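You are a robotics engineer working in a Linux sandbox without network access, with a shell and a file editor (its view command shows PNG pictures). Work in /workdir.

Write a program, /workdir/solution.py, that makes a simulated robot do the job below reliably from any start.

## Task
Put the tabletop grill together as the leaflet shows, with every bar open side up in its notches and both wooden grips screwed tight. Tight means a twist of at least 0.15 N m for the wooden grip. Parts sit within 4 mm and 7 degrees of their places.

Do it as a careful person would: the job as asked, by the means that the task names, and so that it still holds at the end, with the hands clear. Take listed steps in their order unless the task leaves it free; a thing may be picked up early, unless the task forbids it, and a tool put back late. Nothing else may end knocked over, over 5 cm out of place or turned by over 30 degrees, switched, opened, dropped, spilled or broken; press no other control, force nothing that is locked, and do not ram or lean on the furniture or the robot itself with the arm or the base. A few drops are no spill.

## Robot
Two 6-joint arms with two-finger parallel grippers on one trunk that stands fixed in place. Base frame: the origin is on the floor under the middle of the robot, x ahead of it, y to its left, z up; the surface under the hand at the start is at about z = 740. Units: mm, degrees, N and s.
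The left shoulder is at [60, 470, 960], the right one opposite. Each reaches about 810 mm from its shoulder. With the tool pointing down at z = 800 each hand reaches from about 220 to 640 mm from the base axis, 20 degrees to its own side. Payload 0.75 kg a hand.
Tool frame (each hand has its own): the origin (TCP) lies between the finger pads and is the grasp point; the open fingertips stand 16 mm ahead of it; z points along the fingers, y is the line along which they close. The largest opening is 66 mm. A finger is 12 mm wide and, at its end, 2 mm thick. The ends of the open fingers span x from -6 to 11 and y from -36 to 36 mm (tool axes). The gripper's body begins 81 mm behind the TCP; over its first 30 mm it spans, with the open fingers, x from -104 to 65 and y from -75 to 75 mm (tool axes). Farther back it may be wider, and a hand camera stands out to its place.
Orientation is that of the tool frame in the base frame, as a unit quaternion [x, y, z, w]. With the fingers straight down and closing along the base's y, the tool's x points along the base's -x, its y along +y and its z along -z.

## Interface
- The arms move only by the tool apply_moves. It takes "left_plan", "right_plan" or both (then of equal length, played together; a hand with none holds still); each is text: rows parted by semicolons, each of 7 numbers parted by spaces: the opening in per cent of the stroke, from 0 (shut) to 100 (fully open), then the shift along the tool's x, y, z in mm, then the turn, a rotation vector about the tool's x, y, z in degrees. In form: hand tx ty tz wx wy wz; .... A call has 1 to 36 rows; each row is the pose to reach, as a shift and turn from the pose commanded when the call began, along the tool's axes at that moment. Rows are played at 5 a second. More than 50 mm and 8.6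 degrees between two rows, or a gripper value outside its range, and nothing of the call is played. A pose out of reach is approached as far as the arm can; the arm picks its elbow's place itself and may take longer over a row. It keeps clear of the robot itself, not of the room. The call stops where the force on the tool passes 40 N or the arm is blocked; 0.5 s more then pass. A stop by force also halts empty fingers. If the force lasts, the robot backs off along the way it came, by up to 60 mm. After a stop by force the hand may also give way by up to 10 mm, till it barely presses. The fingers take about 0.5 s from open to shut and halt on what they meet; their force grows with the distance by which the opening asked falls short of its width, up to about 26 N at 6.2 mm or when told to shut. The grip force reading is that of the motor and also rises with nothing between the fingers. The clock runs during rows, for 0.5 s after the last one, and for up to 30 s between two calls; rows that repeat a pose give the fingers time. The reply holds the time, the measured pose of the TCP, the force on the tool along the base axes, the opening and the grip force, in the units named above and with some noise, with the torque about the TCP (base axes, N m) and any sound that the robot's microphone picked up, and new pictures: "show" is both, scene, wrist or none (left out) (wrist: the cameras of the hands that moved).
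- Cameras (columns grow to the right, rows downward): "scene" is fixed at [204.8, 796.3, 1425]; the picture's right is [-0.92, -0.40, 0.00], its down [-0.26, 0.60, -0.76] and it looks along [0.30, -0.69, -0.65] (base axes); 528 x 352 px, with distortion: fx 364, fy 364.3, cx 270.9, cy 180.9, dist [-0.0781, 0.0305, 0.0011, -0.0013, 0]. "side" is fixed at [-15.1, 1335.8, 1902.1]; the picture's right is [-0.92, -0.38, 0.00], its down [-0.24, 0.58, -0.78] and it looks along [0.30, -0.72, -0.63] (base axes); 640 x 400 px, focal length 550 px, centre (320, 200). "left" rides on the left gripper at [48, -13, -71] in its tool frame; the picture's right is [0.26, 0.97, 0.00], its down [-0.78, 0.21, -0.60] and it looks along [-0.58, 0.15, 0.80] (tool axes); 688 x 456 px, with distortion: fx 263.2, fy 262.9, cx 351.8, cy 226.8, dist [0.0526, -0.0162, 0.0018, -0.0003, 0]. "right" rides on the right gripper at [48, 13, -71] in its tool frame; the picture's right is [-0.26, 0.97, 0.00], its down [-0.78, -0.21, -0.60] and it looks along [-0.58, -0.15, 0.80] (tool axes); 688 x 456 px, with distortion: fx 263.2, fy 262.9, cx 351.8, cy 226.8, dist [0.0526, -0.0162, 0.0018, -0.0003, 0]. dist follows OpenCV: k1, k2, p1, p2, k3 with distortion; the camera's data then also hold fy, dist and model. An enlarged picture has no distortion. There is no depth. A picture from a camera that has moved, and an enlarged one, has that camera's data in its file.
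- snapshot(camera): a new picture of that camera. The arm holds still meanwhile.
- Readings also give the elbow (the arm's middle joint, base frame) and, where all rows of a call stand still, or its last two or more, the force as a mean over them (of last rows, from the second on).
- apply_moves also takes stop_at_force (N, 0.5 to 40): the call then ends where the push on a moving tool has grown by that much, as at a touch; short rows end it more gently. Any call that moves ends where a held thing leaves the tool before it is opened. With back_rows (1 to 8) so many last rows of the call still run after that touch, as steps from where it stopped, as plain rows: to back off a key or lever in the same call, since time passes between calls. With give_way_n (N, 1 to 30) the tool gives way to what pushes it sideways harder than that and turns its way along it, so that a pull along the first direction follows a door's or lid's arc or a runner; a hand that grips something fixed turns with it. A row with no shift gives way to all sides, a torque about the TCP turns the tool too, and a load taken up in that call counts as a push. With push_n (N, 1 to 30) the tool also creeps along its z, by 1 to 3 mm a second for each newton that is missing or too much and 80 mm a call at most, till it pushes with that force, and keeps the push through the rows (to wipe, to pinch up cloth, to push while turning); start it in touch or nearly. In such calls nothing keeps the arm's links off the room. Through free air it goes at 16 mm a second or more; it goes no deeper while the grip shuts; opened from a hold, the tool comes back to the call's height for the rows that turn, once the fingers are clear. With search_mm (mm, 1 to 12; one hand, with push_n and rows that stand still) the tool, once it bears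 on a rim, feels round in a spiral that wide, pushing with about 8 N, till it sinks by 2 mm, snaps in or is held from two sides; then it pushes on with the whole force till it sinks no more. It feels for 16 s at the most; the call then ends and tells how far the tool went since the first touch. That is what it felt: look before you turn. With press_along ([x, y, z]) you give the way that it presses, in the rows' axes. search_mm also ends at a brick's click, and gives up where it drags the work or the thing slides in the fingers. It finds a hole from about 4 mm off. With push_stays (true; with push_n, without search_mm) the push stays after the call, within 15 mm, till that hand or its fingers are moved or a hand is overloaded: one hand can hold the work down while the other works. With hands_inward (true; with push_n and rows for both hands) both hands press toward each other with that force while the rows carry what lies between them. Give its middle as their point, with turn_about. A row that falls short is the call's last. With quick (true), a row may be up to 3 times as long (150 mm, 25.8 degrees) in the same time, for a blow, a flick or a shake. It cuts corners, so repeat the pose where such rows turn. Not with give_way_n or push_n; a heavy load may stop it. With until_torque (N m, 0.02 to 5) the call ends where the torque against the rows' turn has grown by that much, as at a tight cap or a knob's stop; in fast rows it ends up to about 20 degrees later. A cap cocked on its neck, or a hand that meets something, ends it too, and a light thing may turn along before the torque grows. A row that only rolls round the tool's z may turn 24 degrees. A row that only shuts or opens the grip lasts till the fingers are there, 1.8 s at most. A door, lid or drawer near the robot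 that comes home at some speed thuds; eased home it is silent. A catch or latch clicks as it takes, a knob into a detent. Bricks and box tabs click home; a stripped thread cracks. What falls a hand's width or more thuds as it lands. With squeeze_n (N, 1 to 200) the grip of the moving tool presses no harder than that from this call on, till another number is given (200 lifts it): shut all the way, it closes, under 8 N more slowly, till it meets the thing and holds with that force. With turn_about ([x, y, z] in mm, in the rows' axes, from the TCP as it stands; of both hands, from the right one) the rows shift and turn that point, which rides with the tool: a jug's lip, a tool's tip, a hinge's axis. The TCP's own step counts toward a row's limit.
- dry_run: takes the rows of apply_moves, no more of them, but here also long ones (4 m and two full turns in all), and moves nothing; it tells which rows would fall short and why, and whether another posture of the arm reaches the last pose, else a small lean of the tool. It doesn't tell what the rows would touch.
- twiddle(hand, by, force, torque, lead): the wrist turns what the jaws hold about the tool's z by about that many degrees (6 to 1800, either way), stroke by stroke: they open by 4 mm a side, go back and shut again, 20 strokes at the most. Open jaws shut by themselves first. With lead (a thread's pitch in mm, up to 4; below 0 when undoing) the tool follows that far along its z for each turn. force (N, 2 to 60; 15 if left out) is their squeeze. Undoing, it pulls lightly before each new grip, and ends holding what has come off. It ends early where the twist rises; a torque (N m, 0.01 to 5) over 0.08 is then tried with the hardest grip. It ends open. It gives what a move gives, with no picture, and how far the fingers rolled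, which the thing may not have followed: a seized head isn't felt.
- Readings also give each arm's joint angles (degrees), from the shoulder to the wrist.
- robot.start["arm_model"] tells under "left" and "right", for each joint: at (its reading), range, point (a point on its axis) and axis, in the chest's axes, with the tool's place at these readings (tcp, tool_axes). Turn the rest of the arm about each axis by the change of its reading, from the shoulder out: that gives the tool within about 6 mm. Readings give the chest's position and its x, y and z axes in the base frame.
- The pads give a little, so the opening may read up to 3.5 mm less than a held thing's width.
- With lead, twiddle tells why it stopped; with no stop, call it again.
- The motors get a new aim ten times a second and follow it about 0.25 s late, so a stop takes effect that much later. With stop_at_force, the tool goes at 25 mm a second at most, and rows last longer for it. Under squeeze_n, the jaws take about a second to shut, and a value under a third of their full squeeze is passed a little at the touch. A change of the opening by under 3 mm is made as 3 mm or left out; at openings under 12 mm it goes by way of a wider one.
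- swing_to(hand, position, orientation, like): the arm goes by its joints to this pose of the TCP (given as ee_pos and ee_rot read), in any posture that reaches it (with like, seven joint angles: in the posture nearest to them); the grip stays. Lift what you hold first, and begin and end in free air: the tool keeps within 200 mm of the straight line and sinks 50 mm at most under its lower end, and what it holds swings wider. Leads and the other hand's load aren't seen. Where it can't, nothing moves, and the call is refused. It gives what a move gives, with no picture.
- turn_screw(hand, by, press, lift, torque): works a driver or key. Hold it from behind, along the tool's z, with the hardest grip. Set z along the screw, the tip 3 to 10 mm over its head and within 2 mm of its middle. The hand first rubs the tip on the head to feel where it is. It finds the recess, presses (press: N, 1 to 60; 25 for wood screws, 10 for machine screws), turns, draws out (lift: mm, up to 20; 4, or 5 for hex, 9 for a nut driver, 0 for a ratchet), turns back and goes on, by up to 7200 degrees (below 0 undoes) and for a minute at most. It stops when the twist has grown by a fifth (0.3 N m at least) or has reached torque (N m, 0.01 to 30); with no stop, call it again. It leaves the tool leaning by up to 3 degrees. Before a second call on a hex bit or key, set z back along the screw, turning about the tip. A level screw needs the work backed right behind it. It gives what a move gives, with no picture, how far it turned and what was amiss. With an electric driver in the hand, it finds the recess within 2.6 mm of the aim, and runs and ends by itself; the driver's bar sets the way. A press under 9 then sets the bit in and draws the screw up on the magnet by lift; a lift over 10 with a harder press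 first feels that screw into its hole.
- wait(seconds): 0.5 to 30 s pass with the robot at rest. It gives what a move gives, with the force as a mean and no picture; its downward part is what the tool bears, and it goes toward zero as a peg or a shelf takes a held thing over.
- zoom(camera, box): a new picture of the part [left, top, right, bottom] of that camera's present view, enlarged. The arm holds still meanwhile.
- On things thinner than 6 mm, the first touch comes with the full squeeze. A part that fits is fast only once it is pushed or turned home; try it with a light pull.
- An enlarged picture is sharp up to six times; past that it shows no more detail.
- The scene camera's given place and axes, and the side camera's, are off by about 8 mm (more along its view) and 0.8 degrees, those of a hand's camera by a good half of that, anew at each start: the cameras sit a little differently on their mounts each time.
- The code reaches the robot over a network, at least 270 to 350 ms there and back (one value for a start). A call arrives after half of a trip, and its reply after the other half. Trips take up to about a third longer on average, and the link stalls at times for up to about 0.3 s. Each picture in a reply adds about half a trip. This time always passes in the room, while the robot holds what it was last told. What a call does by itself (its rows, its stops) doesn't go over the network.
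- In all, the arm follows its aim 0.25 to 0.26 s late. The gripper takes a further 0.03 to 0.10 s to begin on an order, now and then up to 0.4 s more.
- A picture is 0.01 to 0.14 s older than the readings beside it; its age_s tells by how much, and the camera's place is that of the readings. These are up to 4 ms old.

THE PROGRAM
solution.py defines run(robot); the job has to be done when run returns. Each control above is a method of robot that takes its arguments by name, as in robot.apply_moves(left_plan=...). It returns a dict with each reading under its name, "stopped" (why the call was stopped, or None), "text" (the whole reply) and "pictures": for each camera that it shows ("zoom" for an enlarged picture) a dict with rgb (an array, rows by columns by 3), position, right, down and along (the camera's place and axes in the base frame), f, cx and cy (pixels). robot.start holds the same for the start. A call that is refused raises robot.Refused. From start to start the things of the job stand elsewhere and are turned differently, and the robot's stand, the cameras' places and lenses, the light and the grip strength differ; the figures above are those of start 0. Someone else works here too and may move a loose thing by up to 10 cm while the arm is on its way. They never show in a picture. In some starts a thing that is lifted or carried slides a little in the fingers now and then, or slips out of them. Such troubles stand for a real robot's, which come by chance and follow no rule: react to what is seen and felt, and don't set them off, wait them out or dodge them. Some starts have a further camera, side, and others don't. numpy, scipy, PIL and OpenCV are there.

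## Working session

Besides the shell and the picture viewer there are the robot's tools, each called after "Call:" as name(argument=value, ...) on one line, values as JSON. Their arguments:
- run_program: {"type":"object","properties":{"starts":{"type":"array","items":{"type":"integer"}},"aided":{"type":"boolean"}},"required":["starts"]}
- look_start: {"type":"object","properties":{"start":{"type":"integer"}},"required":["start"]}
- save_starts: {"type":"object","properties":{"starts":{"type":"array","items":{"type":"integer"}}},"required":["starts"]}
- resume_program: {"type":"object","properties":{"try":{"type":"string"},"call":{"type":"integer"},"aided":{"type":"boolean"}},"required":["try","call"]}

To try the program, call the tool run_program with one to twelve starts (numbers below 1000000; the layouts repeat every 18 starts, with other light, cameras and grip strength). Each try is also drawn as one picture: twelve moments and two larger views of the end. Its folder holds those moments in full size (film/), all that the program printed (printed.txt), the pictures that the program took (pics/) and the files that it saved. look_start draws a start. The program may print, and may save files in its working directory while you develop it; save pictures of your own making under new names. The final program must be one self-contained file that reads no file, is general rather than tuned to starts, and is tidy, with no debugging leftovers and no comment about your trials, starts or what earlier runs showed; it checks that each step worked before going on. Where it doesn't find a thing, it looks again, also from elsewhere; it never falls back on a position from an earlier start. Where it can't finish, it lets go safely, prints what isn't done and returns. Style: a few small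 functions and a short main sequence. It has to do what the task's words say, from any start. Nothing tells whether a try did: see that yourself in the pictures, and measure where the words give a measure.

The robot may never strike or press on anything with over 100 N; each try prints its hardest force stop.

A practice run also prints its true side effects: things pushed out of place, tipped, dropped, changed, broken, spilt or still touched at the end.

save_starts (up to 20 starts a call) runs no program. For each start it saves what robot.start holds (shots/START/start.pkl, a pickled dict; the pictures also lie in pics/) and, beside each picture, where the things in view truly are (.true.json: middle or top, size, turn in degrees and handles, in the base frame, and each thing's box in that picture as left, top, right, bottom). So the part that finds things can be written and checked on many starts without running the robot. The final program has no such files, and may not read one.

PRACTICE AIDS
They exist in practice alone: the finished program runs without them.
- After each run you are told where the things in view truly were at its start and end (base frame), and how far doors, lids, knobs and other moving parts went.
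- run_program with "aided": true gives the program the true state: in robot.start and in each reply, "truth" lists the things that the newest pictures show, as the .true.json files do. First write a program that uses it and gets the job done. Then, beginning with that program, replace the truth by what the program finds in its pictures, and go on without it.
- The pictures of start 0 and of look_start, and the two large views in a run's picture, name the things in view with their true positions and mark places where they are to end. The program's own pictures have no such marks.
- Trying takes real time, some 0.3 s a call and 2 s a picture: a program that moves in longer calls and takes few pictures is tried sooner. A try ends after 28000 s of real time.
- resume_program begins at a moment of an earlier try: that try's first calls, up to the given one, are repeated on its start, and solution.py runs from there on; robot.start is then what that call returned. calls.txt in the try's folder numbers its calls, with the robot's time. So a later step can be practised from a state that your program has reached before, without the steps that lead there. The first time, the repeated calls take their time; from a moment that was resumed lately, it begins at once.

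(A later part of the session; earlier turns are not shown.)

```bash
cd /workdir; cat src/a_geom.py src/b_shapes.py
```

```text
"""Puts the tabletop grill together with two arms, guided by the hand cameras.

Every thing is a union of convex solids. Its edges are matched in the pictures, and one Kalman filter
keeps the places of the things together with the errors of the arms. Units: mm, degrees, N.
"""
import collections
import copy
import functools
import itertools

import cv2
import numpy as np
from numpy.linalg import inv, norm, solve
from scipy.spatial import ConvexHull
from scipy.spatial.transform import Rotation

TABLE = 740.0
DEG = np.pi / 180
RANDOM = np.random.default_rng(0)

Fit = collections.namedtuple("Fit", "pose quality count information pull")


# ---------------------------------------------------------------- frames and arm kinematics

def shift(x=0.0, y=0.0, z=0.0):
    p = np.stack(np.broadcast_arrays(x, y, z), -1)
    T = np.tile(np.eye(4), p.shape[:-1] + (1, 1))
    T[..., :3, 3] = p
    return T


def turn(axis, degrees):
    a = np.radians(degrees)
    i, j = {"x": (1, 2), "y": (2, 0), "z": (0, 1)}[axis]
    T = np.tile(np.eye(4), np.shape(a) + (1, 1))
    T[..., i, i] = T[..., j, j] = np.cos(a)
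    T[..., j, i], T[..., i, j] = np.sin(a), -np.sin(a)
    return T


def frame(step):
    """The frame for a rotation vector followed by a shift (six numbers)."""
    step = np.asarray(step, float)
    T = shift(*step.T[3:])
    T[..., :3, :3] = Rotation.from_rotvec(step[..., :3] * DEG).as_matrix()
    return T


def step_of(T):
    return np.concatenate([Rotation.from_matrix(T[..., :3, :3]).as_rotvec() / DEG, T[..., :3, 3]], -1)


def adjoint(T):
    """Carries a small step from the axes of T into the axes that T is given in."""
    R = T[:3, :3]
    return np.block([[R, np.zeros((3, 3))], [np.cross(T[:3, 3], R.T).T * DEG, R]])


def carry(T, points):
    return points @ np.swapaxes(T[..., :3, :3], -1, -2) + T[..., None, :3, 3]


def unit(v):
    return v / (norm(v, axis=-1, keepdims=True) + 1e-12)


def heading(T):
    return np.degrees(np.arctan2(T[..., 1, 0], T[..., 0, 0]))


def grid(*axes):
    return [a.ravel() for a in np.meshgrid(*axes, indexing="ij")]


UPPER_ARM, FOREARM, HAND = np.array([59.55, 0, 300]), 300.0, 199.74
JOINT_LOW = np.array([-100, -95, 31, -168, 12, -170])
JOINT_HIGH = np.array([100, 68, 165, 168, 122, 170])


def shoulder(side):
    """side is 1 for the right arm and -1 for the left one."""
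    return np.array([60, -470 * side, 960.0])


def links(side, q):
    """The frames after each of the six joints; the last one is the tool."""
    q = np.moveaxis(q, -1, 0)
    steps = [shift(*shoulder(side)) @ turn("z", side * q[0]), turn("y", q[1]), shift(*UPPER_ARM) @ turn("y", q[2]),
             shift(z=FOREARM) @ turn("z", side * q[3]), turn("y", q[4]), shift(z=HAND) @ turn("z", side * q[5])]
    return list(itertools.accumulate(steps, np.matmul))


def forward(side, q):
    return links(side, q)[-1]


def jacobian(side, q):
    """Columns: the step in base axes that one degree of each joint makes."""
    axes = zip(links(side, q), (2, 1, 1, 2, 1, 2))
    return np.column_stack([adjoint(T)[:, k] * (side if k == 2 else 1) for T, k in axes])


def inverse(side, T):
    """Joint angles for tool poses; where these are out of reach the tool falls short, with the elbow past its limit."""
    x, y, z = np.moveaxis(T[..., :3, 3] - HAND * T[..., :3, 2] - shoulder(side), -1, 0)
    upper, crook = norm(UPPER_ARM), np.degrees(np.arctan2(UPPER_ARM[0], UPPER_ARM[2]))
    bend = np.arccos(np.clip((x * x + y * y + z * z - upper ** 2 - FOREARM ** 2) / (2 * upper * FOREARM), -1, 0.96))
    waist = np.degrees(np.arctan2(y, x))
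    lean = np.degrees(np.arctan2(np.hypot(x, y), z) - np.arctan2(FOREARM * np.sin(bend), upper + FOREARM * np.cos(bend)))
    W = turn("y", -lean - bend / DEG) @ turn("z", -waist) @ T
    wrist = np.degrees([side * np.arctan2(W[..., 1, 2], W[..., 0, 2]), np.arccos(np.clip(W[..., 2, 2], -1, 1)),
                        side * np.arctan2(W[..., 2, 1], -W[..., 2, 0])])
    return np.stack([side * waist, lean - crook, bend / DEG + crook, *wrist], -1)


def joint_room(q):
    """Degrees left to the nearest joint limit; negative beyond it."""
    return np.minimum(q - JOINT_LOW, JOINT_HIGH - q).min(-1)


def camera_mount(side):
    quaternion = (0.19172, 0.24915, -0.75234, -0.5789) if side > 0 else (0.24915, 0.19172, -0.5789, -0.75234)
    return frame([*Rotation.from_quat(quaternion).as_rotvec() / DEG, 48.2, 12.6 * side, -70.8])


# ---------------------------------------------------------------- shapes

def block(xs, ys, zs):
    return np.column_stack(grid(xs, ys, zs)).astype(float)


def prism(outline, ends, axis):
    return np.concatenate([np.insert(np.array(outline, float), axis, end, 1) for end in ends])


def circle(x, y, z, radius, count=24):
    a = np.linspace(0, 2 * np.pi, count + 1)
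    return np.column_stack([x + radius * np.cos(a), y + radius * np.sin(a), np.full(count + 1, z)])


def lathe(x, y, profile, count=24):
    return np.concatenate([circle(x, y, z, radius, count)[1:] for radius, z in profile])


def mirrored(solids, axis):
    return solids + [s * np.where(np.arange(3) == axis, -1, 1) for s in solids]


def skin(solids, spacing):
    """Points spread over the edges and faces of convex solids."""
    points = []
    for solid in solids:
        for triangle in solid[ConvexHull(solid).simplices]:
            n = int(norm(triangle - np.roll(triangle, 1, 0), axis=1).max() / spacing * 1.5) + 1
            points.append(np.array([(i, j, n - i - j) for i in range(n + 1) for j in range(n + 1 - i)]) @ triangle / n)
    corners = np.concatenate(solids)
    points = np.concatenate(points)
    return np.concatenate([corners, points[np.unique(np.round(points / spacing), axis=0, return_index=True)[1]]])


def facets(corners):
    """The planes of a convex solid, and its edges as rows of two ends and two normals."""
    hull = ConvexHull(corners)
    normals, edges = hull.equations[:, :3], []
    for i, k in np.ndindex(hull.neighbors.shape):
        j = hull.neighbors[i, k]
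        if i < j and normals[i] @ normals[j] < 0.9999:
            edges.append([*corners[np.delete(hull.simplices[i], k)], normals[i], normals[j]])
    return np.unique(hull.equations.round(5) + 0.0, axis=0), edges


class Shape:
    """A union of convex solids with sample points on its edges and drawn lines, those of rare directions first."""

    def __init__(self, solids, lines=(), spacing=4.0, outlined=None):
        self.solids, self.lines = solids, list(lines)
        planes, edges = zip(*map(facets, solids))
        self.planes, self.firsts = np.concatenate(planes), np.cumsum([0] + [len(p) for p in planes[:-1]])
        self.corners = np.concatenate(solids)
        self.low, self.high = self.corners.min(0), self.corners.max(0)
        self.middle, self.radius = (self.low + self.high) / 2, norm(self.high - self.low) / 2
        drawn = [[a, b, np.zeros(3), np.zeros(3)] for line in lines for a, b in zip(line, line[1:])]
        edges = np.array(sum(edges[:outlined], drawn))
        counts = np.maximum(1, np.round(norm(edges[:, 1] - edges[:, 0], axis=1) / spacing)).astype(int)
        a, b, n1, n2 = np.repeat(edges, counts, 0).transpose(1, 0, 2)
        points = a + (b - a) * np.concatenate([(np.arange(n) + 0.5) / n for n in counts])[:, None]
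        along, smooth = unit(b - a), (n1 * n2).sum(1) > 0.8
        buried = np.mean([self.distance(points + 0.3 * (np.cos(t) * n1 + np.sin(t) * np.cross(along, n1))) < 0
                          for t in (np.arange(16) + 0.5) * np.pi / 8], 0)
        keep = np.flatnonzero((buried < np.where(smooth, 0.55, 0.43)) | ~n1.any(1))
        common = (along[keep] @ (along[keep].T @ along[keep]) * along[keep]).sum(1)
        keep = keep[np.argsort(RANDOM.random(len(keep)) * common ** 0.7)]
        self.points, self.along, self.n1, self.n2, self.smooth = (v[keep] for v in (points, along, n1, n2, smooth))

    def skin(self):
        return skin(self.solids, 5)

    def heights(self, points):
        return points @ self.planes[:, :3].T + self.planes[:, 3]

    def distance(self, points):
        """About how far points lie outside the shape; negative inside."""
        return np.maximum.reduceat(self.heights(points), self.firsts, -1).min(-1)

    def hides(self, points, eye, grow=-0.12):
        height = self.heights(points)
        rise = self.heights(eye) - height
        rise[abs(rise) < 1e-9] = 1e-9
        t = (grow - height) / rise
        enter = np.maximum.reduceat(np.where(rise < 0, t, 0), self.firsts, 1)
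        leave = np.minimum.reduceat(np.where(rise > 0, t, 1), self.firsts, 1)
        return (np.maximum(enter, 0) < np.minimum(leave, 1)).any(1)

    def seen_from(self, eye):
        """Indices of the edge points that show; a rounded surface has an edge only on its outline."""
        ray = eye - self.points
        shown = np.flatnonzero(~self.smooth | ((ray * self.n1).sum(1) * (ray * self.n2).sum(1) < 0))
        return shown[~self.hides(self.points[shown], eye)]


def tray(x, y, floor, top, wall):
    return ([block((-x, x), (-y, y), floor)] + mirrored([block((-x, x), (y - wall, y), (floor[1], top))], 1)
            + mirrored([block((x - wall, x), (wall - y, y - wall), (floor[1], top))], 0))


def firebox_shape():
    """Origin: the middle of the board's underside. The ring is toward -y."""
    end = tray(122, 72, (46, 50), 95, 3)[:3] + mirrored([block((-40, 40), (39, 42), (50, 57))], 1)
    half = [block((119, 122), (-69, 69), (50, 80)), block((86.5, 89.5), (-20, 20), (50, 57)),
            prism([(-47.4, 80), (47.4, 80), (47.4, 92), (44.4, 95), (-44.4, 95), (-47.4, 92)], (119, 122), 0),
            block((90, 109.3), (-102.8, -72), (75.3, 78.3)), block((90, 109.3), (-102.8, -100), (78.3, 85)),
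            block((90, 109.3), (-75, -72), (78.3, 85)), block((106.5, 109.3), (-100, -75), (78.3, 85))]
    half += mirrored([prism([(52.6, 80), (69, 80), (69, 95), (55.6, 95), (52.6, 92)], (119, 122), 0),
                      block((105, 119), (55, 69), (17, 46))], 1)
    box = [s + (0, 17.5, 0) for s in end + mirrored(half, 0)]
    board = [block((-190, 190), (-102.5, 102.5), (0, 17)), lathe(0, -78.5, [(20.8, 17), (20.8, 26)])]
    studs = mirrored([lathe(168, 0, [(3, 17), (3, 29.5)], 12)], 0)
    return Shape(box + board + studs, [circle(0, -78.5, 26, 17.7)])


def bearer_shape():
    teeth = [prism([(x, 28), (x + 30, 28), (x + 21, 37), (x + 9, 37)], (-2, 2), 1) for x in range(-90, 90, 30)]
    ends = mirrored([prism([(90, 28), (130, 28), (130, 37), (99, 37)], (-2, 2), 1)], 0)
    return Shape([block((-117.5, 117.5), (-2, 2), (0, 8.3)), block((-130, 130), (-2, 2), (8.3, 28))] + teeth + ends)


def bar_shape():
    flank, wall = [(0, 0), (8, 8), (6.7, 8.5), (0, 1.8)], [(8, 8), (8, 17.5), (6.7, 17.5), (6.7, 8.5)]
    lugs = mirrored([prism([(38.3, 1), (47, 1), (47, -1), (44, -4.3), (38.3, -4.3)], (-1.2, 1.2), 1)], 0)
    return Shape(mirrored([prism(flank, (-88, 88), 0), prism(wall, (-88, 88), 0)], 1) + lugs, spacing=3)


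def board_shape():
    holders = [block((68, 92), (y + 2.9 * s, y + 8.6 * s), (8, 19.5)) for y in (56, 94) for s in (1, -1)]
    pegs = [lathe(125, y, [(2.3, 8), (2.3, 16)], 12) for y in (-35, -85)]
    return Shape([block((-160, 160), (-112.5, 112.5), (0, 8))] + mirrored(holders, 0) + pegs, outlined=1)


def rack_shape():
    teeth = [prism([(y, 14.5), (y + 30, 14.5), (y + 22.5, 22), (y + 7.5, 22)], (56, 64), 0) for y in range(-90, 90, 30)]
    teeth += mirrored([prism([(90, 14.5), (106, 14.5), (106, 22), (97.5, 22)], (56, 64), 0)], 1)
    rails = mirrored([block((56, 64), (-106, 106), (8, 14.5))] + teeth, 0)
    return Shape([block((-105, 105), (-112.5, 112.5), (0, 8))] + rails, outlined=1)


def gripper_solids(width):
    sections = [(16, -1, 9, 0, 2), (-36, -21, 19, 5, 25), (-50, -27, 32, 7, 30), (-81, -27, 24, 7, 30)]
    finger = np.concatenate([block((x0, x1), (width / 2 + y0, width / 2 + y1), [z]) for z, x0, x1, y0, y1 in sections])
    return mirrored([finger], 1) + [
        block((-27, 24), (-75, 75), (-111, -81)), block((-32, 32), (-35, 35), (-215, -111)),
        prism([(-104, -95), (-62, -113), (-72, -136), (-114, -118)], (-23, 23), 1),
        prism([(40, -76), (60, -62), (72, -80), (52, -94)], (-27, 27), 1)]


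def finger_shape():
    """The clear edges of the open fingers, which show how the hand camera sits on its mount."""
    ends = [((7.3, 33.2, 15.8), (0.7, 33, 15.7)), ((-1.5, 33.2, 13.6), (-25.7, 40.1, -47.7)),
            ((1, 35.5, -4.7), (-15.8, 40.2, -50.1)), ((3, 35.7, -5.7), (9.1, 39.3, -39.1)),
            ((9.2, 35.6, 14.3), (17.2, 54.8, -28.4))]
    return Shape(gripper_solids(66)[3:4], mirrored([np.linspace(a, b, 2) for a, b in ends], 1), 1.5)


FIREBOX, BEARER, BAR, BOARD, RACK = firebox_shape(), bearer_shape(), bar_shape(), board_shape(), rack_shape()
PAN = Shape(tray(85, 37.5, (0, 2), 19.5, 2) + [block((-18.5, 18.5), (-2.8, 2.8), (2, 37.5))], spacing=3)
GUTTER = Shape(tray(105, 11, (0, 1.6), 16.5, 1.6), spacing=3)
CUP = Shape([lathe(0, 0, [(14.5, 0), (16.3, 0.8), (17, 2.5), (17, 34)])], [circle(0, 0, 34, 14.3)], 2)
GRIP = Shape([lathe(0, 0, [(11, 0), (11, 12)]),
              lathe(0, 0, [(11, 12), (13, 13.8), (13.8, 16.5), (13.8, 45), (13.1, 47.5), (11.3, 49.3), (8.8, 50)])], spacing=2)
```

```bash
cd /workdir; cat src/c_vision.py src/d_world.py
```

```text
# ---------------------------------------------------------------- pictures

class Picture:
    """A hand camera's picture without distortion. Poses given to it are in the camera's axes."""

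    def __init__(self, data):
        rgb, size = data["rgb"], data["rgb"].shape[1::-1]
        lens = np.array([[data["f"], 0, data["cx"]], [0, data.get("fy", data["f"]), data["cy"]], [0, 0, 1]])
        if "dist" in data:
            straight = cv2.getOptimalNewCameraMatrix(lens, np.array(data["dist"]), size, 0)[0]
            rgb, lens = cv2.undistort(rgb, lens, np.array(data["dist"]), None, straight), straight
        self.rgb, self.size, self.focal, self.centre = rgb, np.array(size), lens.diagonal()[:2], lens[:2, 2]
        self.log = cv2.GaussianBlur(np.log(rgb.astype(np.float32) + 20), (0, 0), 0.8)
        self.fields = {}

    def project(self, points):
        return self.focal * points[..., :2] / np.maximum(points[..., 2:], 1) + self.centre

    def shows(self, points, border=4):
        pixels = self.project(points)
        return (points[..., 2] > 20) & (pixels > border).all(-1) & (pixels < self.size - 1 - border).all(-1)

    def at(self, image, pixels, border=cv2.BORDER_CONSTANT):
        """Reads an image at a table of pixels."""
        parts = np.array_split(pixels.astype(np.float32), 1 + len(pixels) // 30000)
        return np.concatenate([cv2.remap(image, part, None, cv2.INTER_LINEAR, borderMode=border) for part in parts])

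    def normals(self, points, along):
        tangent = unit(self.project(points + 0.1 * along) - self.project(points))
        return tangent[..., ::-1] * (-1, 1)

    def field(self, blur):
        """How clearly an edge runs through each pixel, as a vector at twice the angle of its normal."""
        if not self.fields:
            gx, gy = (cv2.Sobel(self.log, cv2.CV_32F, *order) / 4 for order in ((1, 0), (0, 1)))
            doubled = np.dstack([(gx * gx - gy * gy).sum(2), (2 * gx * gy).sum(2)])
            self.fields[0] = unit(doubled) * np.clip((np.sqrt(norm(doubled, axis=2, keepdims=True)) - 0.03) / 0.2, 0, 1)
        if blur not in self.fields:
            self.fields[blur] = cv2.GaussianBlur(self.fields[0], (0, 0), blur)
        return self.fields[blur]

    def without(self, pixels):
        """A copy that is blind to the edges at these pixels."""
        blind, mask = copy.copy(self), np.zeros(self.size[::-1], np.uint8)
        mask[tuple(np.round(pixels).astype(int).T[::-1])] = 1
        blind.fields = {0: self.field(0) * (1 - cv2.dilate(mask, np.ones((5, 5), np.uint8)))[..., None]}
        return blind

    def rate(self, pixels, normals, blur):
        """For each row of pixels, how well the picture's edges agree with the given normals."""
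        doubled = np.stack([normals[..., 0] ** 2 - normals[..., 1] ** 2, 2 * normals.prod(-1)], -1)
        return (self.at(self.field(blur), pixels) * doubled.astype(np.float32)).sum(-1).mean(-1)

    def tint(self, points, weights):
        """How well the colours at each row of points suit a thing, from -1 to 1."""
        colours = self.at(self.log, self.project(points))
        return (np.clip(colours @ weights[:3] + weights[3], -1, 1) * self.shows(points)).mean(-1)

    def nearest_edges(self, pixels, normals, reach):
        """How far along its normal each pixel's nearest edge lies, and how clear it is (0 to 1)."""
        steps = np.arange(-reach - 2, reach + 3)
        across = pixels[:, None] + normals[:, None] * steps[:, None]
        profile = np.mean([self.at(self.log, across + t * normals[:, None, ::-1] * (1, -1), cv2.BORDER_REPLICATE)
                           for t in (-3, -1.5, 0, 1.5, 3)], 0)
        slope = norm(profile[:, 2:] - profile[:, :-2], axis=2)
        peaks = (slope[:, 1:-1] >= slope[:, :-2]) & (slope[:, 1:-1] > slope[:, 2:])
        best = (np.minimum(slope[:, 1:-1], 0.3) * peaks * np.exp(-2 * (steps[2:-2] / reach) ** 2)).argmax(1)
        rows = np.arange(len(best))
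        a, b, c = (slope[rows, best + k] for k in range(3))
        offset = steps[2:-2][best] + np.clip(0.5 * (a - c) / (a - 2 * b + c - 1e-9), -0.5, 0.5)
        return offset, np.clip((b - 0.025) / 0.1, 0, 1) * peaks[rows, best]

    def slopes(self, pose, points):
        """How the pixels of a shape's points move with a small step of the shape."""
        moved = carry(pose @ frame(1e-3 * np.eye(6)), points)
        return np.moveaxis(self.project(moved) - self.project(carry(pose, points)), 0, -1) * 1e3


def unhidden(picture, points, screens):
    """Indices of the points that the picture shows; screens are (shape, pose, margin) that may hide them."""
    shown = np.flatnonzero(picture.shows(points))
    for screen, place, margin in screens:
        own, eye = carry(inv(place), points[shown]), inv(place)[:3, 3]
        near = np.flatnonzero(norm(np.cross(unit(own - eye), screen.middle - eye), axis=1) < screen.radius + margin)
        if len(near):
            shown = np.delete(shown, near[screen.hides(own[near], eye, margin)])
    return shown


def visible(picture, shape, pose, screens):
    shown = shape.seen_from(inv(pose)[:3, 3])
    return shown[unhidden(picture, carry(pose, shape.points[shown]), screens)]


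def sweep(picture, shape, shown, pose, doubt):
    """Tries many poses drawn with the covariance doubt, then ever closer round the best ones."""
    shown = shown[:160]
    points, root = carry(pose, shape.points[shown]), np.linalg.cholesky(doubt)
    pixels, normals = picture.project(points), picture.normals(points, shape.along[shown] @ pose[:3, :3].T)
    moves = (picture.slopes(pose, shape.points[shown]) @ root).astype(np.float32)
    spread = np.sqrt((moves ** 2).sum((1, 2)).mean())
    draws, scale = np.zeros((1, 6)), 1.3
    while scale * spread > 0.5:
        blur = np.clip(np.round(scale * spread / 3) / 2, 0.5, 4)
        children = np.repeat(draws, (int(min(3000, 300 * spread)) if len(draws) == 1 else 750) // len(draws), 0)
        draws = np.concatenate([draws, children + scale * RANDOM.normal(size=children.shape)])
        shifted = pixels + (draws.astype(np.float32) @ moves.reshape(-1, 6).T).reshape(len(draws), -1, 2)
        score = picture.rate(shifted, normals, blur)
        score -= 0.006 * abs(score.max()) * (draws ** 2).sum(1)
        draws, scale = draws[np.argsort(-score)[:25]], scale * 0.45
    return pose @ frame(root @ draws[0]), norm(moves @ draws[0], axis=1).mean()


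def align(picture, shape, pose, doubt, screens=()):
    """Fits a shape's edges near a pose; None where too little of it shows."""
    start, prior, moved = pose, inv(doubt), np.inf
    for share in (1, 0.15, 0):
        if moved > 2:
            shown = visible(picture, shape, pose, screens)
        if len(shown) < 12:
            return None
        if share and moved > 8:
            pose, moved = sweep(picture, shape, shown, pose, share * doubt)
    for reach in (4, 3, 3):
        points = carry(pose, shape.points[shown])
        normals = picture.normals(points, shape.along[shown] @ pose[:3, :3].T)
        offset, clarity = picture.nearest_edges(picture.project(points), normals, reach)
        J = np.einsum("ni,nij->nj", normals, picture.slopes(pose, shape.points[shown]))
        scale = picture.focal[0] / points[:, 2]
        trust, step = clarity * np.minimum(1, 0.6 * scale) / (6 + scale ** 2), np.zeros(6)
        for _ in range(3):
            weight = trust / (1 + ((offset - J @ step) / (0.4 * reach)) ** 2) ** 2
            information, pull = J.T @ (J * weight[:, None]), J.T @ (weight * offset)
            step = solve(information + prior, pull - prior @ step_of(inv(start) @ pose))
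        pose = pose @ frame(step)
    met = clarity * (abs(offset - J @ step) < 1 + 0.15 * scale)
    return Fit(pose, met.mean(), len(shown), information, pull - information @ step)


# ---------------------------------------------------------------- what is known of arms and things

FINGERS = finger_shape()
OPEN = 66.0


@functools.lru_cache(None)
def gripper_shape(width, solids=None):
    return Shape(gripper_solids(width)[:solids], spacing=50)


def variance(spread):
    return np.diag(np.square(np.array(spread, float)))


class Arm:
    """An arm's readings and errors: offsets of its six joints, of its base and of its camera."""

    def __init__(self, name, start):
        self.name, self.side = name, 1 if name == "right" else -1
        self.errors, self.slot, self.mount = np.zeros(18), None, camera_mount(self.side)
        self.aim, self.sag, self.opening, self.held = None, np.array([0, 1.2, 0, 0, 0, 0]), OPEN, None
        self.sample = Picture(start["pictures"][name])
        self.read(start)
        self.bias = (self.given_tool(start["pictures"][name]) - forward(self.side, self.q))[:3, 3]

    def read(self, reply):
        """The joint readings are coarse, so the finer reading of the tool's place sharpens them."""
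        q = np.delete(reply[self.name + "_joint angles"], 2)
        tcp = forward(self.side, q)[:3, 3]
        J = (adjoint(shift(*-tcp)) @ jacobian(self.side, q))[3:]
        self.q = q + np.linalg.pinv(J) @ (reply[self.name + "_ee_pos"] - tcp)
        self.width = reply[self.name + "_grip_width"]

    def given_tool(self, data):
        axes = Rotation.from_matrix(np.column_stack([data["right"], data["down"], data["along"]]))
        return frame([*axes.as_rotvec() / DEG, *data["position"]]) @ inv(self.mount)

    def base(self):
        return shift(*shoulder(self.side)) @ frame(self.errors[6:12]) @ shift(*-shoulder(self.side))

    def tool(self, q=None):
        """Where the tool truly is at these joint readings."""
        return self.base() @ forward(self.side, (self.q if q is None else q) + self.errors[:6])

    def joints(self, tool):
        """The joint readings at which the tool truly is at this pose."""
        return inverse(self.side, inv(self.base()) @ tool) - self.errors[:6]

    def lens(self):
        return self.mount @ frame(self.errors[12:])

    def tool_slopes(self, q):
        return np.hstack([jacobian(self.side, q + self.errors[:6]), adjoint(shift(*shoulder(self.side))), np.zeros((6, 6))])

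    def first_doubt(self):
        """The hand may be turned by some degrees against its reading, but is shifted by some millimetres only."""
        doubt = variance([1.2, 0.8, 0.8, 2.5, 2, 2.5, 0.15, 0.15, 0.05, 2, 2, 1.2, 0.5, 0.5, 0.5, 4, 4, 8])
        middle = shift(400, -100 * self.side, 800)
        G = (adjoint(inv(middle)) @ self.tool_slopes(inverse(self.side, middle @ turn("y", 180))))[3:]
        return inv(inv(doubt) + G.T @ G / 5 ** 2)


class Thing:
    """pose is in the base frame, in the tool's axes while an arm holds the thing, and None while it is lost."""

    def __init__(self, kind):
        self.kind, self.shape = kind, kind.shape
        self.pose, self.holder, self.grasp, self.slot, self.done = None, None, None, None, False

    def where(self):
        return self.holder.tool() @ self.pose if self.holder else self.pose


View = collections.namedtuple("View", "picture arm q width")


def camera_of(view):
    return view.arm.tool(view.q) @ view.arm.lens()


class World:
    """A Kalman filter over the errors of both arms and the poses of all things."""

    def __init__(self, robot, arms, things):
        self.robot, self.arms, self.things, self.barriers = robot, arms, things, []
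        self.box, self.rack, self.board = things[:3]
        ends = np.cumsum([18] * len(arms) + [6] * len(things))
        for member, first, end in zip(arms + things, [0, *ends], ends):
            member.slot = slice(first, end)
        self.doubt = np.eye(ends[-1])
        for arm in arms:
            self.doubt[arm.slot, arm.slot] = arm.first_doubt()

    def known(self, *but):
        return [thing for thing in self.things if thing.pose is not None and thing not in but]

    def other(self, arm):
        return self.arms[arm is self.arms[0]]

    def save(self):
        return self.doubt.copy(), [arm.errors.copy() for arm in self.arms], [thing.pose for thing in self.things]

    def restore(self, saved):
        self.doubt = saved[0].copy()
        for arm, errors in zip(self.arms, saved[1]):
            arm.errors = errors.copy()
        for thing, pose in zip(self.things, saved[2]):
            thing.pose = pose

    def put(self, thing, pose, spread):
        """Starts anew on a thing's pose; spread is along the base's axes, or the tool's for a held thing."""
        thing.pose = pose
        self.doubt[thing.slot] = self.doubt[:, thing.slot] = 0
        self.loosen(thing, spread)

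    def loosen(self, thing, spread):
        self.doubt[thing.slot, thing.slot] += self.own_axes(thing, spread)

    def drift(self, arm, travelled):
        """An arm's errors are not quite the same in another posture."""
        joints = slice(arm.slot.start, arm.slot.start + 6)
        self.doubt[joints, joints] += variance([0.03, 0.04, 0.04, 0.1, 0.1, 0.1]) * min(1, travelled.max() / 40)

    def own_axes(self, thing, spread):
        middle = carry(thing.pose, thing.shape.middle[None])[0]
        A = adjoint(inv(thing.pose) @ shift(*middle))
        return A @ variance(spread) @ A.T

    def relative(self, view, thing):
        """A thing's pose in a view, and how it depends on all unknowns."""
        camera, G = camera_of(view), np.zeros((6, len(self.doubt)))
        place = view.arm.tool(view.q) @ thing.pose if thing.holder is view.arm else thing.where()
        A = adjoint(inv(place))
        G[:, thing.slot] = np.eye(6)
        G[:, view.arm.slot][:, 12:] = -A @ adjoint(camera)
        if thing.holder is not view.arm:
            G[:, view.arm.slot] -= A @ view.arm.tool_slopes(view.q)
            if thing.holder:
                G[:, thing.holder.slot] += A @ thing.holder.tool_slopes(thing.holder.q)
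        return inv(camera) @ place, G

    def screens(self, view, thing):
        """Whatever may stand between the camera and a thing."""
        back = inv(camera_of(view))
        hands = [(gripper_shape(round(view.width), 2), inv(view.arm.lens()), 1.0)]
        hands += [(gripper_shape(round(arm.width)), back @ arm.tool(), 3.0) for arm in self.arms if arm is not view.arm]
        return hands + [(other.shape, back @ other.where(), -0.3) for other in self.known(thing)]

    def fit(self, view, thing, spread):
        pose, G = self.relative(view, thing)
        doubt = G @ self.doubt @ G.T + self.own_axes(thing, spread)
        return align(view.picture, thing.shape, pose, doubt, self.screens(view, thing))

    def learn(self, view, thing, fit, spread=None):
        """Takes a fit in. One that contradicts what was known shows that the thing has moved by up to spread."""
        H, noise, total = fit.information, self.own_axes(thing, (0.05, 0.05, 0.05, 0.2, 0.2, 0.2)), 0
        pose, G = self.relative(view, thing)
        gap = step_of(inv(pose) @ fit.pose)
        if spread and gap @ solve(np.eye(6) + H @ (G @ self.doubt @ G.T + noise), H @ gap) > 20:
            self.loosen(thing, spread)
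        for _ in range(3):
            gain = self.doubt @ G.T @ inv(np.eye(6) + H @ (G @ self.doubt @ G.T + noise))
            change = gain @ (fit.pull + H @ (gap + (G * total).sum(1))) - total
            total = total + change
            for arm in self.arms:
                arm.errors += change[arm.slot]
            for other in self.known():
                other.pose = other.pose @ frame(change[other.slot])
            shrink = gain @ H @ G @ self.doubt
            pose, G = self.relative(view, thing)
            gap = step_of(inv(pose) @ fit.pose)
        self.doubt -= (shrink + shrink.T) / 2

    def learn_mount(self, arm, pictures):
        """The fingers alone stay sharp in the mean of an arm's pictures."""
        picture = copy.copy(pictures[0])
        picture.log, picture.fields = np.log(np.mean([np.exp(p.log) for p in pictures], 0)), {}
        mount = slice(arm.slot.start + 12, arm.slot.stop)
        A = adjoint(arm.mount)
        fit = max((align(picture, FINGERS, inv(arm.mount @ shift(z=z)), A @ self.doubt[mount, mount] @ A.T)
                   for z in (-8, 0, 8)), key=lambda fit: fit.quality)
        arm.errors[12:] = step_of(inv(fit.pose @ arm.mount))
        self.doubt[mount, mount] = variance((0.25, 0.25, 0.25, 0.35, 0.35, 0.4))
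        return fit.quality > 0.65
```

```bash
cd /workdir; cat src/e_parts.py src/f_search.py src/g_motion.py
```

```text
# ---------------------------------------------------------------- the parts and their places

Kind = collections.namedtuple("Kind", "name shape tint core least stances spins grasps seats", defaults=[(), ()])
Grasp = collections.namedtuple("Grasp", "tool opening width cost")

GREY, RED, YELLOW = np.array([-6, 0, 6, 2.3]), np.array([3, -3, 0, -1.9]), np.array([-4, 8, -4, -0.6])
ONE_WAY, BOTH_WAYS, ALL_ROUND = turn("z", [0]), turn("z", [0, 180]), turn("z", np.arange(0, 360, 15))
RACK_SEATS, HOLDER_SEATS = shift(0, np.arange(-90, 91, 30), 14.5), shift(0, [56, 94], 8)


def loaded(carrier, part, seats):
    return Shape(carrier.solids + [carry(seat, solid) for seat in seats for solid in part.solids], spacing=6)


def pinches(offsets, ys, z, opening, width, cost=0):
    """Grasps across a long part with the fingertips at height z; the hand may lean along the part."""
    return [Grasp(shift(x, y, z) @ turn("y", 180 + lean) @ shift(-4, 0, -16), opening, width,
                  cost + (lean / 25) ** 2 + 1.5 * (x / max(offsets)) ** 2)
            for x in offsets for y in ys for lean in range(-40, 41, 8)]


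def round_grasps(z, depth, leans, opening, width):
    """Grasps across a round part's axis at height z, with the fingertips depth beyond that point."""
    return [Grasp(shift(z=z) @ turn("y", 180 + lean) @ shift(-3 * (lean != 0), 0, depth - 16), opening, width, 0)
            for lean in leans]


def along(half, y, z):
    return block(np.linspace(-half, half, 8 // len(y)), y, [z])


BOX = Kind("firebox", FIREBOX, GREY, along(100, (-30, 65), 60), 0.5, ONE_WAY, ONE_WAY)
PARTS_BOARD = Kind("parts board", BOARD, GREY, along(110, (56, 94), 26), 0.4, ONE_WAY, ONE_WAY)
BAR_RACK = Kind("bar rack", RACK, GREY, along(70, (-60, 60), 24), 0.4, ONE_WAY, BOTH_WAYS)
COAL_PAN = Kind("coal pan", PAN, GREY, along(72, (-25, 25), 10), 0.52, ONE_WAY, BOTH_WAYS,
                pinches((-8, 0, 8), [0], 20, 22, 5.6), shift([0], 17.5, 50))
GREASE_CUP = Kind("grease cup", CUP, RED, block((-9, 9), (-9, 9), (8, 26)), 0.25, turn("y", [0, 90]), ALL_ROUND,
                  round_grasps(26, 6, (0, 12, -12, 24, -24, 36, -36), 46, 34) + round_grasps(17, 6, (45, -45, 90, -90), 46, 34),
                  shift([0], -78.5, 17))
GREASE_GUTTER = Kind("grease gutter", GUTTER, GREY, along(95, [0], 8), 0.55, turn("x", [0, 90]), BOTH_WAYS,
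                     pinches((-40, -20, 0, 20, 40), (-10.2, 10.2), 6, 11, 1.6), shift([0], -70, 78.3))
NOTCHED_BEARER = Kind("bearer", BEARER, GREY, along(115, [0], 18), 0.42, turn("x", [0, 90]), BOTH_WAYS,
                      pinches((-30, -15, 0, 15, 30), [0], 14, 18, 4), shift(0, [67.5, -32.5], 72))
GRILL_BAR = Kind("bar", BAR, GREY, along(80, [0], 9), 0.55, turn("x", [0, 61, 90, 180]), BOTH_WAYS,
                 pinches((-30, -15, 0, 15, 30), [0], 8.5, 24, 16) + pinches((-20, 0, 20), (-7.35, 7.35), 10, 11, 1.3, 3),
                 shift(np.arange(-90, 91, 30), 17.5, 100) @ turn("z", 90))
WOODEN_GRIP = Kind("wooden grip", GRIP, YELLOW, circle(0, 0, 4, 9, 8)[1:], 0.42, turn("y", [0, 90]), ALL_ROUND,
                   round_grasps(43, 6, [0], 38, 27.6) + round_grasps(36, 7, (25, -25, 40, -40, 50, -50, 65, -65, 90, -90), 38, 27.6),
                   shift([-168, 168], 0, 17))
AS_SOUGHT = {BOARD: loaded(BOARD, BEARER, HOLDER_SEATS), RACK: loaded(RACK, BAR, RACK_SEATS)}
LEAFLET_ORDER = (COAL_PAN, GREASE_CUP, GREASE_GUTTER, NOTCHED_BEARER, GRILL_BAR, WOODEN_GRIP)


# ---------------------------------------------------------------- searching

FAR = 650
SLACK, SEATED, ANYHOW = (0.1, 0.1, 0.1, 0.4, 0.4, 0.4), (1.5, 1.5, 1, 2, 2, 1), (6, 6, 4, 6, 6, 4)


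class Relief:
    """The height of whatever stands on the table, on a grid of one millimetre."""

    def __init__(self, solids):
        self.maps = {0: np.full((1600, 1000), TABLE, np.float32)}
        for solid in sorted(solids, key=lambda solid: solid[:, 2].max()):
            cv2.fillConvexPoly(self.maps[0], cv2.convexHull(self.cells(solid)), solid[:, 2].max())

    @staticmethod
    def cells(points):
        return np.clip(points[..., :2] + (0.5, 800.5), 0, (999, 1599)).astype(np.int32)

    def room(self, points, margin=0):
        """How far each row of points could sink if all that stands there were wider by margin."""
        if margin not in self.maps:
            self.maps[margin] = cv2.dilate(self.maps[0], cv2.getStructuringElement(cv2.MORPH_ELLIPSE, (2 * margin + 1,) * 2))
        cells = self.cells(points)
        return (points[..., 2] - self.maps[margin][cells[..., 1], cells[..., 0]]).min(-1)


def relief_of(things, solids=()):
    return Relief([carry(thing.pose, s) for thing in things if not thing.holder for s in thing.shape.solids] + list(solids))


def lowered(relief, shape, poses):
    """The poses at which a shape comes to rest when it is let down from the given ones."""
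    return shift(z=-relief.room(carry(poses, shape.skin[::1 + len(shape.skin) // 60]))) @ poses


def edge_scores(picture, shape, poses, blur):
    """A rough match of many poses: it takes all edges that face the camera as seen."""
    some = slice(500 if shape.smooth.mean() > 0.5 else 200)
    ray = -(poses[:, None, :3, 3] @ poses[:, :3, :3]) - shape.points[some]
    a, b = (ray * shape.n1[some]).sum(2), (ray * shape.n2[some]).sum(2)
    facing = np.where(shape.smooth[some], a * b < 0, np.maximum(a, b) >= 0)
    points = carry(poses, shape.points[some])
    normals = picture.normals(points, shape.along[some] @ np.swapaxes(poses[:, :3, :3], 1, 2))
    return picture.rate(picture.project(points), normals * facing[..., None], blur) / (facing.mean(1) + 1e-3)


def unexplained(world, view):
    """The view's picture without the edges of the things that are known."""
    points = [np.zeros((0, 3))]
    for thing in world.known():
        pose = world.relative(view, thing)[0]
        points.append(carry(pose, thing.shape.points[visible(view.picture, thing.shape, pose, world.screens(view, thing))]))
    return view.picture.without(view.picture.project(np.concatenate(points)))


def contrast(picture, kind, poses):
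    """How much the colour inside a thing at each pose suits it, and that round it does not."""
    middle, half = kind.core.mean(0), np.ptp(kind.core, axis=0) / 2 + 12 + kind.shape.radius / 6
    rim = middle + half * np.delete(block((-1, 0, 1), (-1, 0, 1), [0]), 4, 0)
    return picture.tint(carry(poses, kind.core), kind.tint) - 0.5 * picture.tint(carry(poses, rim), kind.tint)


def starting_poses(world, view, kind, relief, area):
    """Resting poses within an area (x, y, radius) at which the picture has the colour of a kind of thing."""
    picture, back, middle, radius = view.picture, inv(camera_of(view)), kind.core.mean(0), kind.shape.radius
    x, y = grid(*(c + np.arange(-area[2], area[2], 3 + radius / 40) for c in area[:2]))
    spots = np.column_stack([x, y, middle[2] - relief.room(np.column_stack([x, y, 0 * x])[:, None])])
    probes = [[0, 0, 0]] if radius < 150 else circle(0, 0, 0, 20, 6)
    spots = spots[picture.tint(carry(back, spots[:, None] + probes), kind.tint) > (0.05 if radius < 150 else -0.3)]
    spots = spots[unhidden(picture, carry(back, spots), world.screens(view, None))]
    yaws = np.arange(0, 360, max(3.6, 400 / radius))
    turns = np.concatenate([turn("z", yaws[yaws < 360 / (len(kind.spins) if stance[2, 2] > 0.9 else 1)]) @ stance
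                            for stance in kind.stances]) @ shift(*-middle)
    poses = [turns[:0]]
    for level in (spots[:, 2] < TABLE + middle[2] + 20, spots[:, 2] >= TABLE + middle[2] + 20):
        if level.any():
            tints = np.array([contrast(picture, kind, back @ shift(*spots[level].T) @ T) for T in turns])
            j, i = np.unravel_index(np.argsort(-(tints + 0.2 * RANDOM.random(tints.shape)).ravel())[:3000], tints.shape)
            poses.append(shift(*spots[level][i].T) @ turns[j])
    return np.concatenate(poses)


def guesses(world, view, kind, area):
    """A few unlike resting poses that suit the picture's colours and unexplained edges best."""
    picture, back, shape = unexplained(world, view), inv(camera_of(view)), AS_SOUGHT.get(kind.shape, kind.shape)
    relief = relief_of(world.known() if kind.grasps else [])
    poses, found = starting_poses(world, view, kind, relief, area), []
    scale = picture.focal[0] / norm(carry(back, np.array([[*area[:2], TABLE]])))
    for size in (3, 2, 1, 1) if len(poses) else ():
        poses = lowered(relief, shape, poses)
        scores = edge_scores(picture, shape, back @ poses, np.ceil(size * scale * 2.5) / 2)
        found = distinct(poses, scores * (1 + picture.tint(carry(back @ poses, kind.core), kind.tint)), shape, 8 * size, 12 / size)
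        pivots = np.repeat([pose @ shift(*shape.middle) for _, pose in found], 60, 0)
        steps = RANDOM.normal(size=(4, len(pivots))) * size * (np.arange(len(pivots)) % 60 > 0)
        places = shift(*pivots[:, :3, 3].T)
        poses = shift(*steps[:2] * 0.7) @ places @ turn("z", steps[2] * 50 / shape.radius) @ inv(places) @ pivots
        poses = poses @ shift(steps[3] * shape.high[0] / 25) @ shift(*-shape.middle)
    return found[:3]


def distinct(poses, scores, shape, count, apart):
    """The best poses with their scores, leaving out those close to a better one."""
    ends = carry(poses, np.array([shape.middle, shape.high]))
    scores, found = scores.copy(), []
    while len(found) < count and scores.max() > -9:
        best = scores.argmax()
        found.append((scores[best], poses[best]))
        scores[norm(ends - ends[best], axis=2).max(1) < apart] = -9
    return found


def confirm(world, thing, pose, spread, views):
    """Places a thing and refines its pose in the views that show much of it; returns the evidence for it."""
    world.put(thing, pose, spread)
    marks = []
    for view in views:
        pose = world.relative(view, thing)[0]
        fit = norm(pose[:3, 3]) < FAR and view.picture.shows(carry(pose, thing.kind.core)).any() and world.fit(view, thing, SLACK)
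        if fit and fit.count > 0.35 * len(thing.shape.seen_from(inv(pose)[:3, 3])):
            marks.append((fit.count, fit.quality, view.picture.tint(carry(fit.pose, thing.kind.core)[None], thing.kind.tint)[0]))
            if fit.quality > 0.8 * thing.kind.least:
                world.learn(view, thing, fit)
    count, quality, tint = np.reshape(marks, (-1, 3)).T
    if not marks or tint.mean() < 0 or count @ (quality - thing.kind.least) < 0 or overlaps(world, thing):
        return 0
    return count @ (quality - 0.8 * thing.kind.least)


def overlaps(world, thing):
    """Whether a thing would take the room of another of its own sort, part or board."""
    points = carry(thing.pose, thing.shape.skin[::10])
    for other in world.known(thing):
        own = carry(inv(other.where()), points)
        if bool(other.kind.grasps) == bool(thing.kind.grasps) and ((own > other.shape.low) & (own < other.shape.high)).all(1).mean() > 0.15:
            return True
    return False


def hunt(world, thing, trials, views):
    """Settles on the best of the trials, each a pose, its spread and the view to begin with. True if one suits."""
    thing.pose = None
    before = world.save()
    best = (0, before)
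    for pose, spread, first in trials:
        evidence = confirm(world, thing, pose, spread, [first] + [view for view in views if view is not first])
        if evidence > best[0]:
            best = (evidence, world.save())
        world.restore(before)
    world.restore(best[1])
    return thing.pose is not None


def trials_in(world, views, kind, area):
    spread = ANYHOW if kind.grasps else (0.02, 0.02, 2, 8, 8, 0.05)
    found = [(score, pose, view) for view in views for score, pose in guesses(world, view, kind, area)]
    found.sort(key=lambda guess: -guess[0])
    return [(pose, spread, view) for score, pose, view in found[:10] if score > 0.6 * found[0][0]]


def observe(world, view):
    """Refines the known things that a view shows, and returns those that it bears out."""
    matched = []
    for thing in world.known():
        fit = norm(world.relative(view, thing)[0][:3, 3]) < FAR and world.fit(view, thing, SLACK)
        if fit and fit.count > 25 and fit.quality > thing.kind.least:
            world.learn(view, thing, fit, (2, 2, 2, 3, 3, 2) if thing.kind.grasps else (0, 0, 1, 3, 3, 0))
            matched.append(thing)
    return matched


# ---------------------------------------------------------------- moving

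HOME = np.array([10, -20, 100, 0, 90, 0.0])
PLAY = np.array([0.12, 1.0, 0.3, 0.2, 0.2, 0.15])
HAND_BALLS = np.array([[0, 0, -200, 55], [0, 0, -145, 55], [0, 0, -95, 80], [-85, 0, -115, 42], [55, 0, -80, 38],
                       [0, 0, -45, 62], [0, 0, 0, 40]])


class Trouble(Exception):
    """A step that did not go as planned."""


@functools.lru_cache(None)
def hand_points(width):
    solids = gripper_solids(width)
    return np.concatenate([skin(solids[:2], 4), skin(solids[2:], 14)])


def bulk(arm):
    """Points on the hand and on what it holds, in the tool's axes."""
    if arm.held:
        return np.concatenate([hand_points(round(arm.width)), carry(arm.held.pose, arm.held.shape.skin)])
    return hand_points(round(max(arm.width, arm.opening)))


def obstacles(world, *but):
    return relief_of(world.known(*but), world.barriers)


def balls(arm, q):
    """Spheres round the forearm, the hand and what it holds."""
    frames, own = links(arm.side, q), HAND_BALLS
    if arm.held:
        own = np.concatenate([own, np.insert(carry(arm.held.pose, arm.held.kind.core), 3, 25, 1)])
    forearm = shift(z=np.arange(0, 300, 60))[:, :3, 3]
    return np.concatenate([carry(frames[2], forearm), carry(frames[5], own[:, :3])], -2), np.r_[[45] * 5, own[:, 3]]


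def arm_gap(arm, q, other, other_q):
    (a, ra), (b, rb) = balls(arm, q), balls(other, other_q)
    return (norm(a[..., :, None, :] - b[..., None, :, :], axis=-1) - ra[:, None] - rb).min((-1, -2))


def take_readings(world, reply):
    for arm in world.arms:
        arm.read(reply)
    return reply


def swing(world, arm, q):
    """Goes to joint angles by the robot's own means, after which the commanded pose is known."""
    T = forward(arm.side, q - arm.sag)
    reply = world.robot.swing_to(hand=arm.name, position=T[:3, 3].tolist(), like=np.insert(q, 2, 0).tolist(),
                                 orientation=Rotation.from_matrix(T[:3, :3]).as_quat().tolist())
    take_readings(world, reply)
    arm.aim = arm.q.copy() if reply["stopped"] else q - arm.sag


def command(world, arm, aims, **options):
    """Sends joint aims as rows; returns why the robot stopped, if it did."""
    for first in range(0, len(aims), 22):
        part = np.array(aims[first:first + 22])
        steps = step_of(inv(forward(arm.side, arm.aim)) @ forward(arm.side, part))
        rows = ";".join(" ".join(f"{v:.3f}" for v in (arm.opening / OPEN * 100, *step[3:], *step[:3])) for step in steps)
        reply = take_readings(world, world.robot.apply_moves(**{arm.name + "_plan": rows}, **options))
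        arm.aim = arm.q.copy() if reply["stopped"] else part[-1]
        if reply["stopped"]:
            return reply["stopped"]


def between(arm, start, end, stride=45.0):
    """Joint angles on the way from start to end, at most stride apart."""
    T = forward(arm.side, np.linspace(start, end, 9))
    steps = step_of(inv(T[:-1]) @ T[1:])
    count = 8 * max(norm(steps[:, 3:], axis=1).max() / stride, norm(steps[:, :3], axis=1).max() / 7.5)
    return list(np.linspace(start, end, int(count) + 2)[1:])


def follow(world, arm, path, **options):
    """Goes along joint angles. Each joint is led by as much as its friction makes it trail."""
    at, lead, aims = arm.q, arm.aim + arm.sag - arm.q, [arm.aim]
    for q in path:
        moves = abs(q - at) > 0.03
        lead, at = np.where(moves, PLAY * np.sign(q - at), lead), np.where(moves, q, at)
        aims += between(arm, aims[-1], at - arm.sag + lead)
    travelled = abs(np.diff([arm.q, *path], axis=0)).sum(0)
    stopped = command(world, arm, aims[1:] + aims[-1:] * 2 + [at - arm.sag], **options)
    world.drift(arm, travelled)
    if stopped:
        raise Trouble(stopped)
    return np.where(travelled > 0.03, arm.q - at, 0)


def line(arm, start, end, stride):
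    step = step_of(inv(start) @ end)
    count = int(max(norm(step[3:]) / stride, norm(step[:3]) / 5)) + 1
    return list(arm.joints(start @ frame(np.outer(np.arange(1, count + 1) / count, step))))


def settle(world, arm, tool, within=0.5):
    """Corrects in free air until the fingertips are at their place."""
    marks = np.array([[-25, 0, 30], [25, 0, 30]])
    for _ in range(4):
        error = carry(arm.tool(), marks) - carry(tool, marks)
        if norm(error * (1, 1, 0.4), axis=1).max() < within:
            break
        arm.sag = arm.sag + 0.7 * follow(world, arm, [arm.joints(tool)])


def way(world, arm, goal):
    """The lowest clear path to joint angles: straight up, across by the joints, straight down."""
    relief, points, ends = obstacles(world), bulk(arm), arm.tool(np.array([arm.q, goal]))
    heights = (0, 25, 50, 80, 120, 170, 230, 300)
    for up, down in sorted(itertools.product(heights, heights), key=sum):
        rise = line(arm, ends[0], shift(z=up) @ ends[0], 15) if up else [arm.q]
        fall = line(arm, ends[1], shift(z=down) @ ends[1], 25)[::-1] if down else []
        across = between(arm, rise[-1], (fall + [goal])[0], 15)
        path = rise + across[2::3] + fall + [goal]
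        if joint_room(np.array(path)).min() > -6 and relief.room(carry(arm.tool(np.array(rise[-1:] + across)), points), 10).min() > 12:
            return path
    raise Trouble("no clear way")


def travel(world, arm, goal):
    other = world.other(arm)
    path = way(world, arm, goal)
    if arm_gap(arm, np.array(path), other, other.q).min() < 15 and norm(other.q - HOME) > 5:
        follow(world, other, way(world, other, HOME))
    arm.sag = arm.sag + 0.7 * follow(world, arm, path)


def set_opening(world, arm, opening, **options):
    arm.opening = opening
    command(world, arm, [arm.aim] * 2, **options)
```

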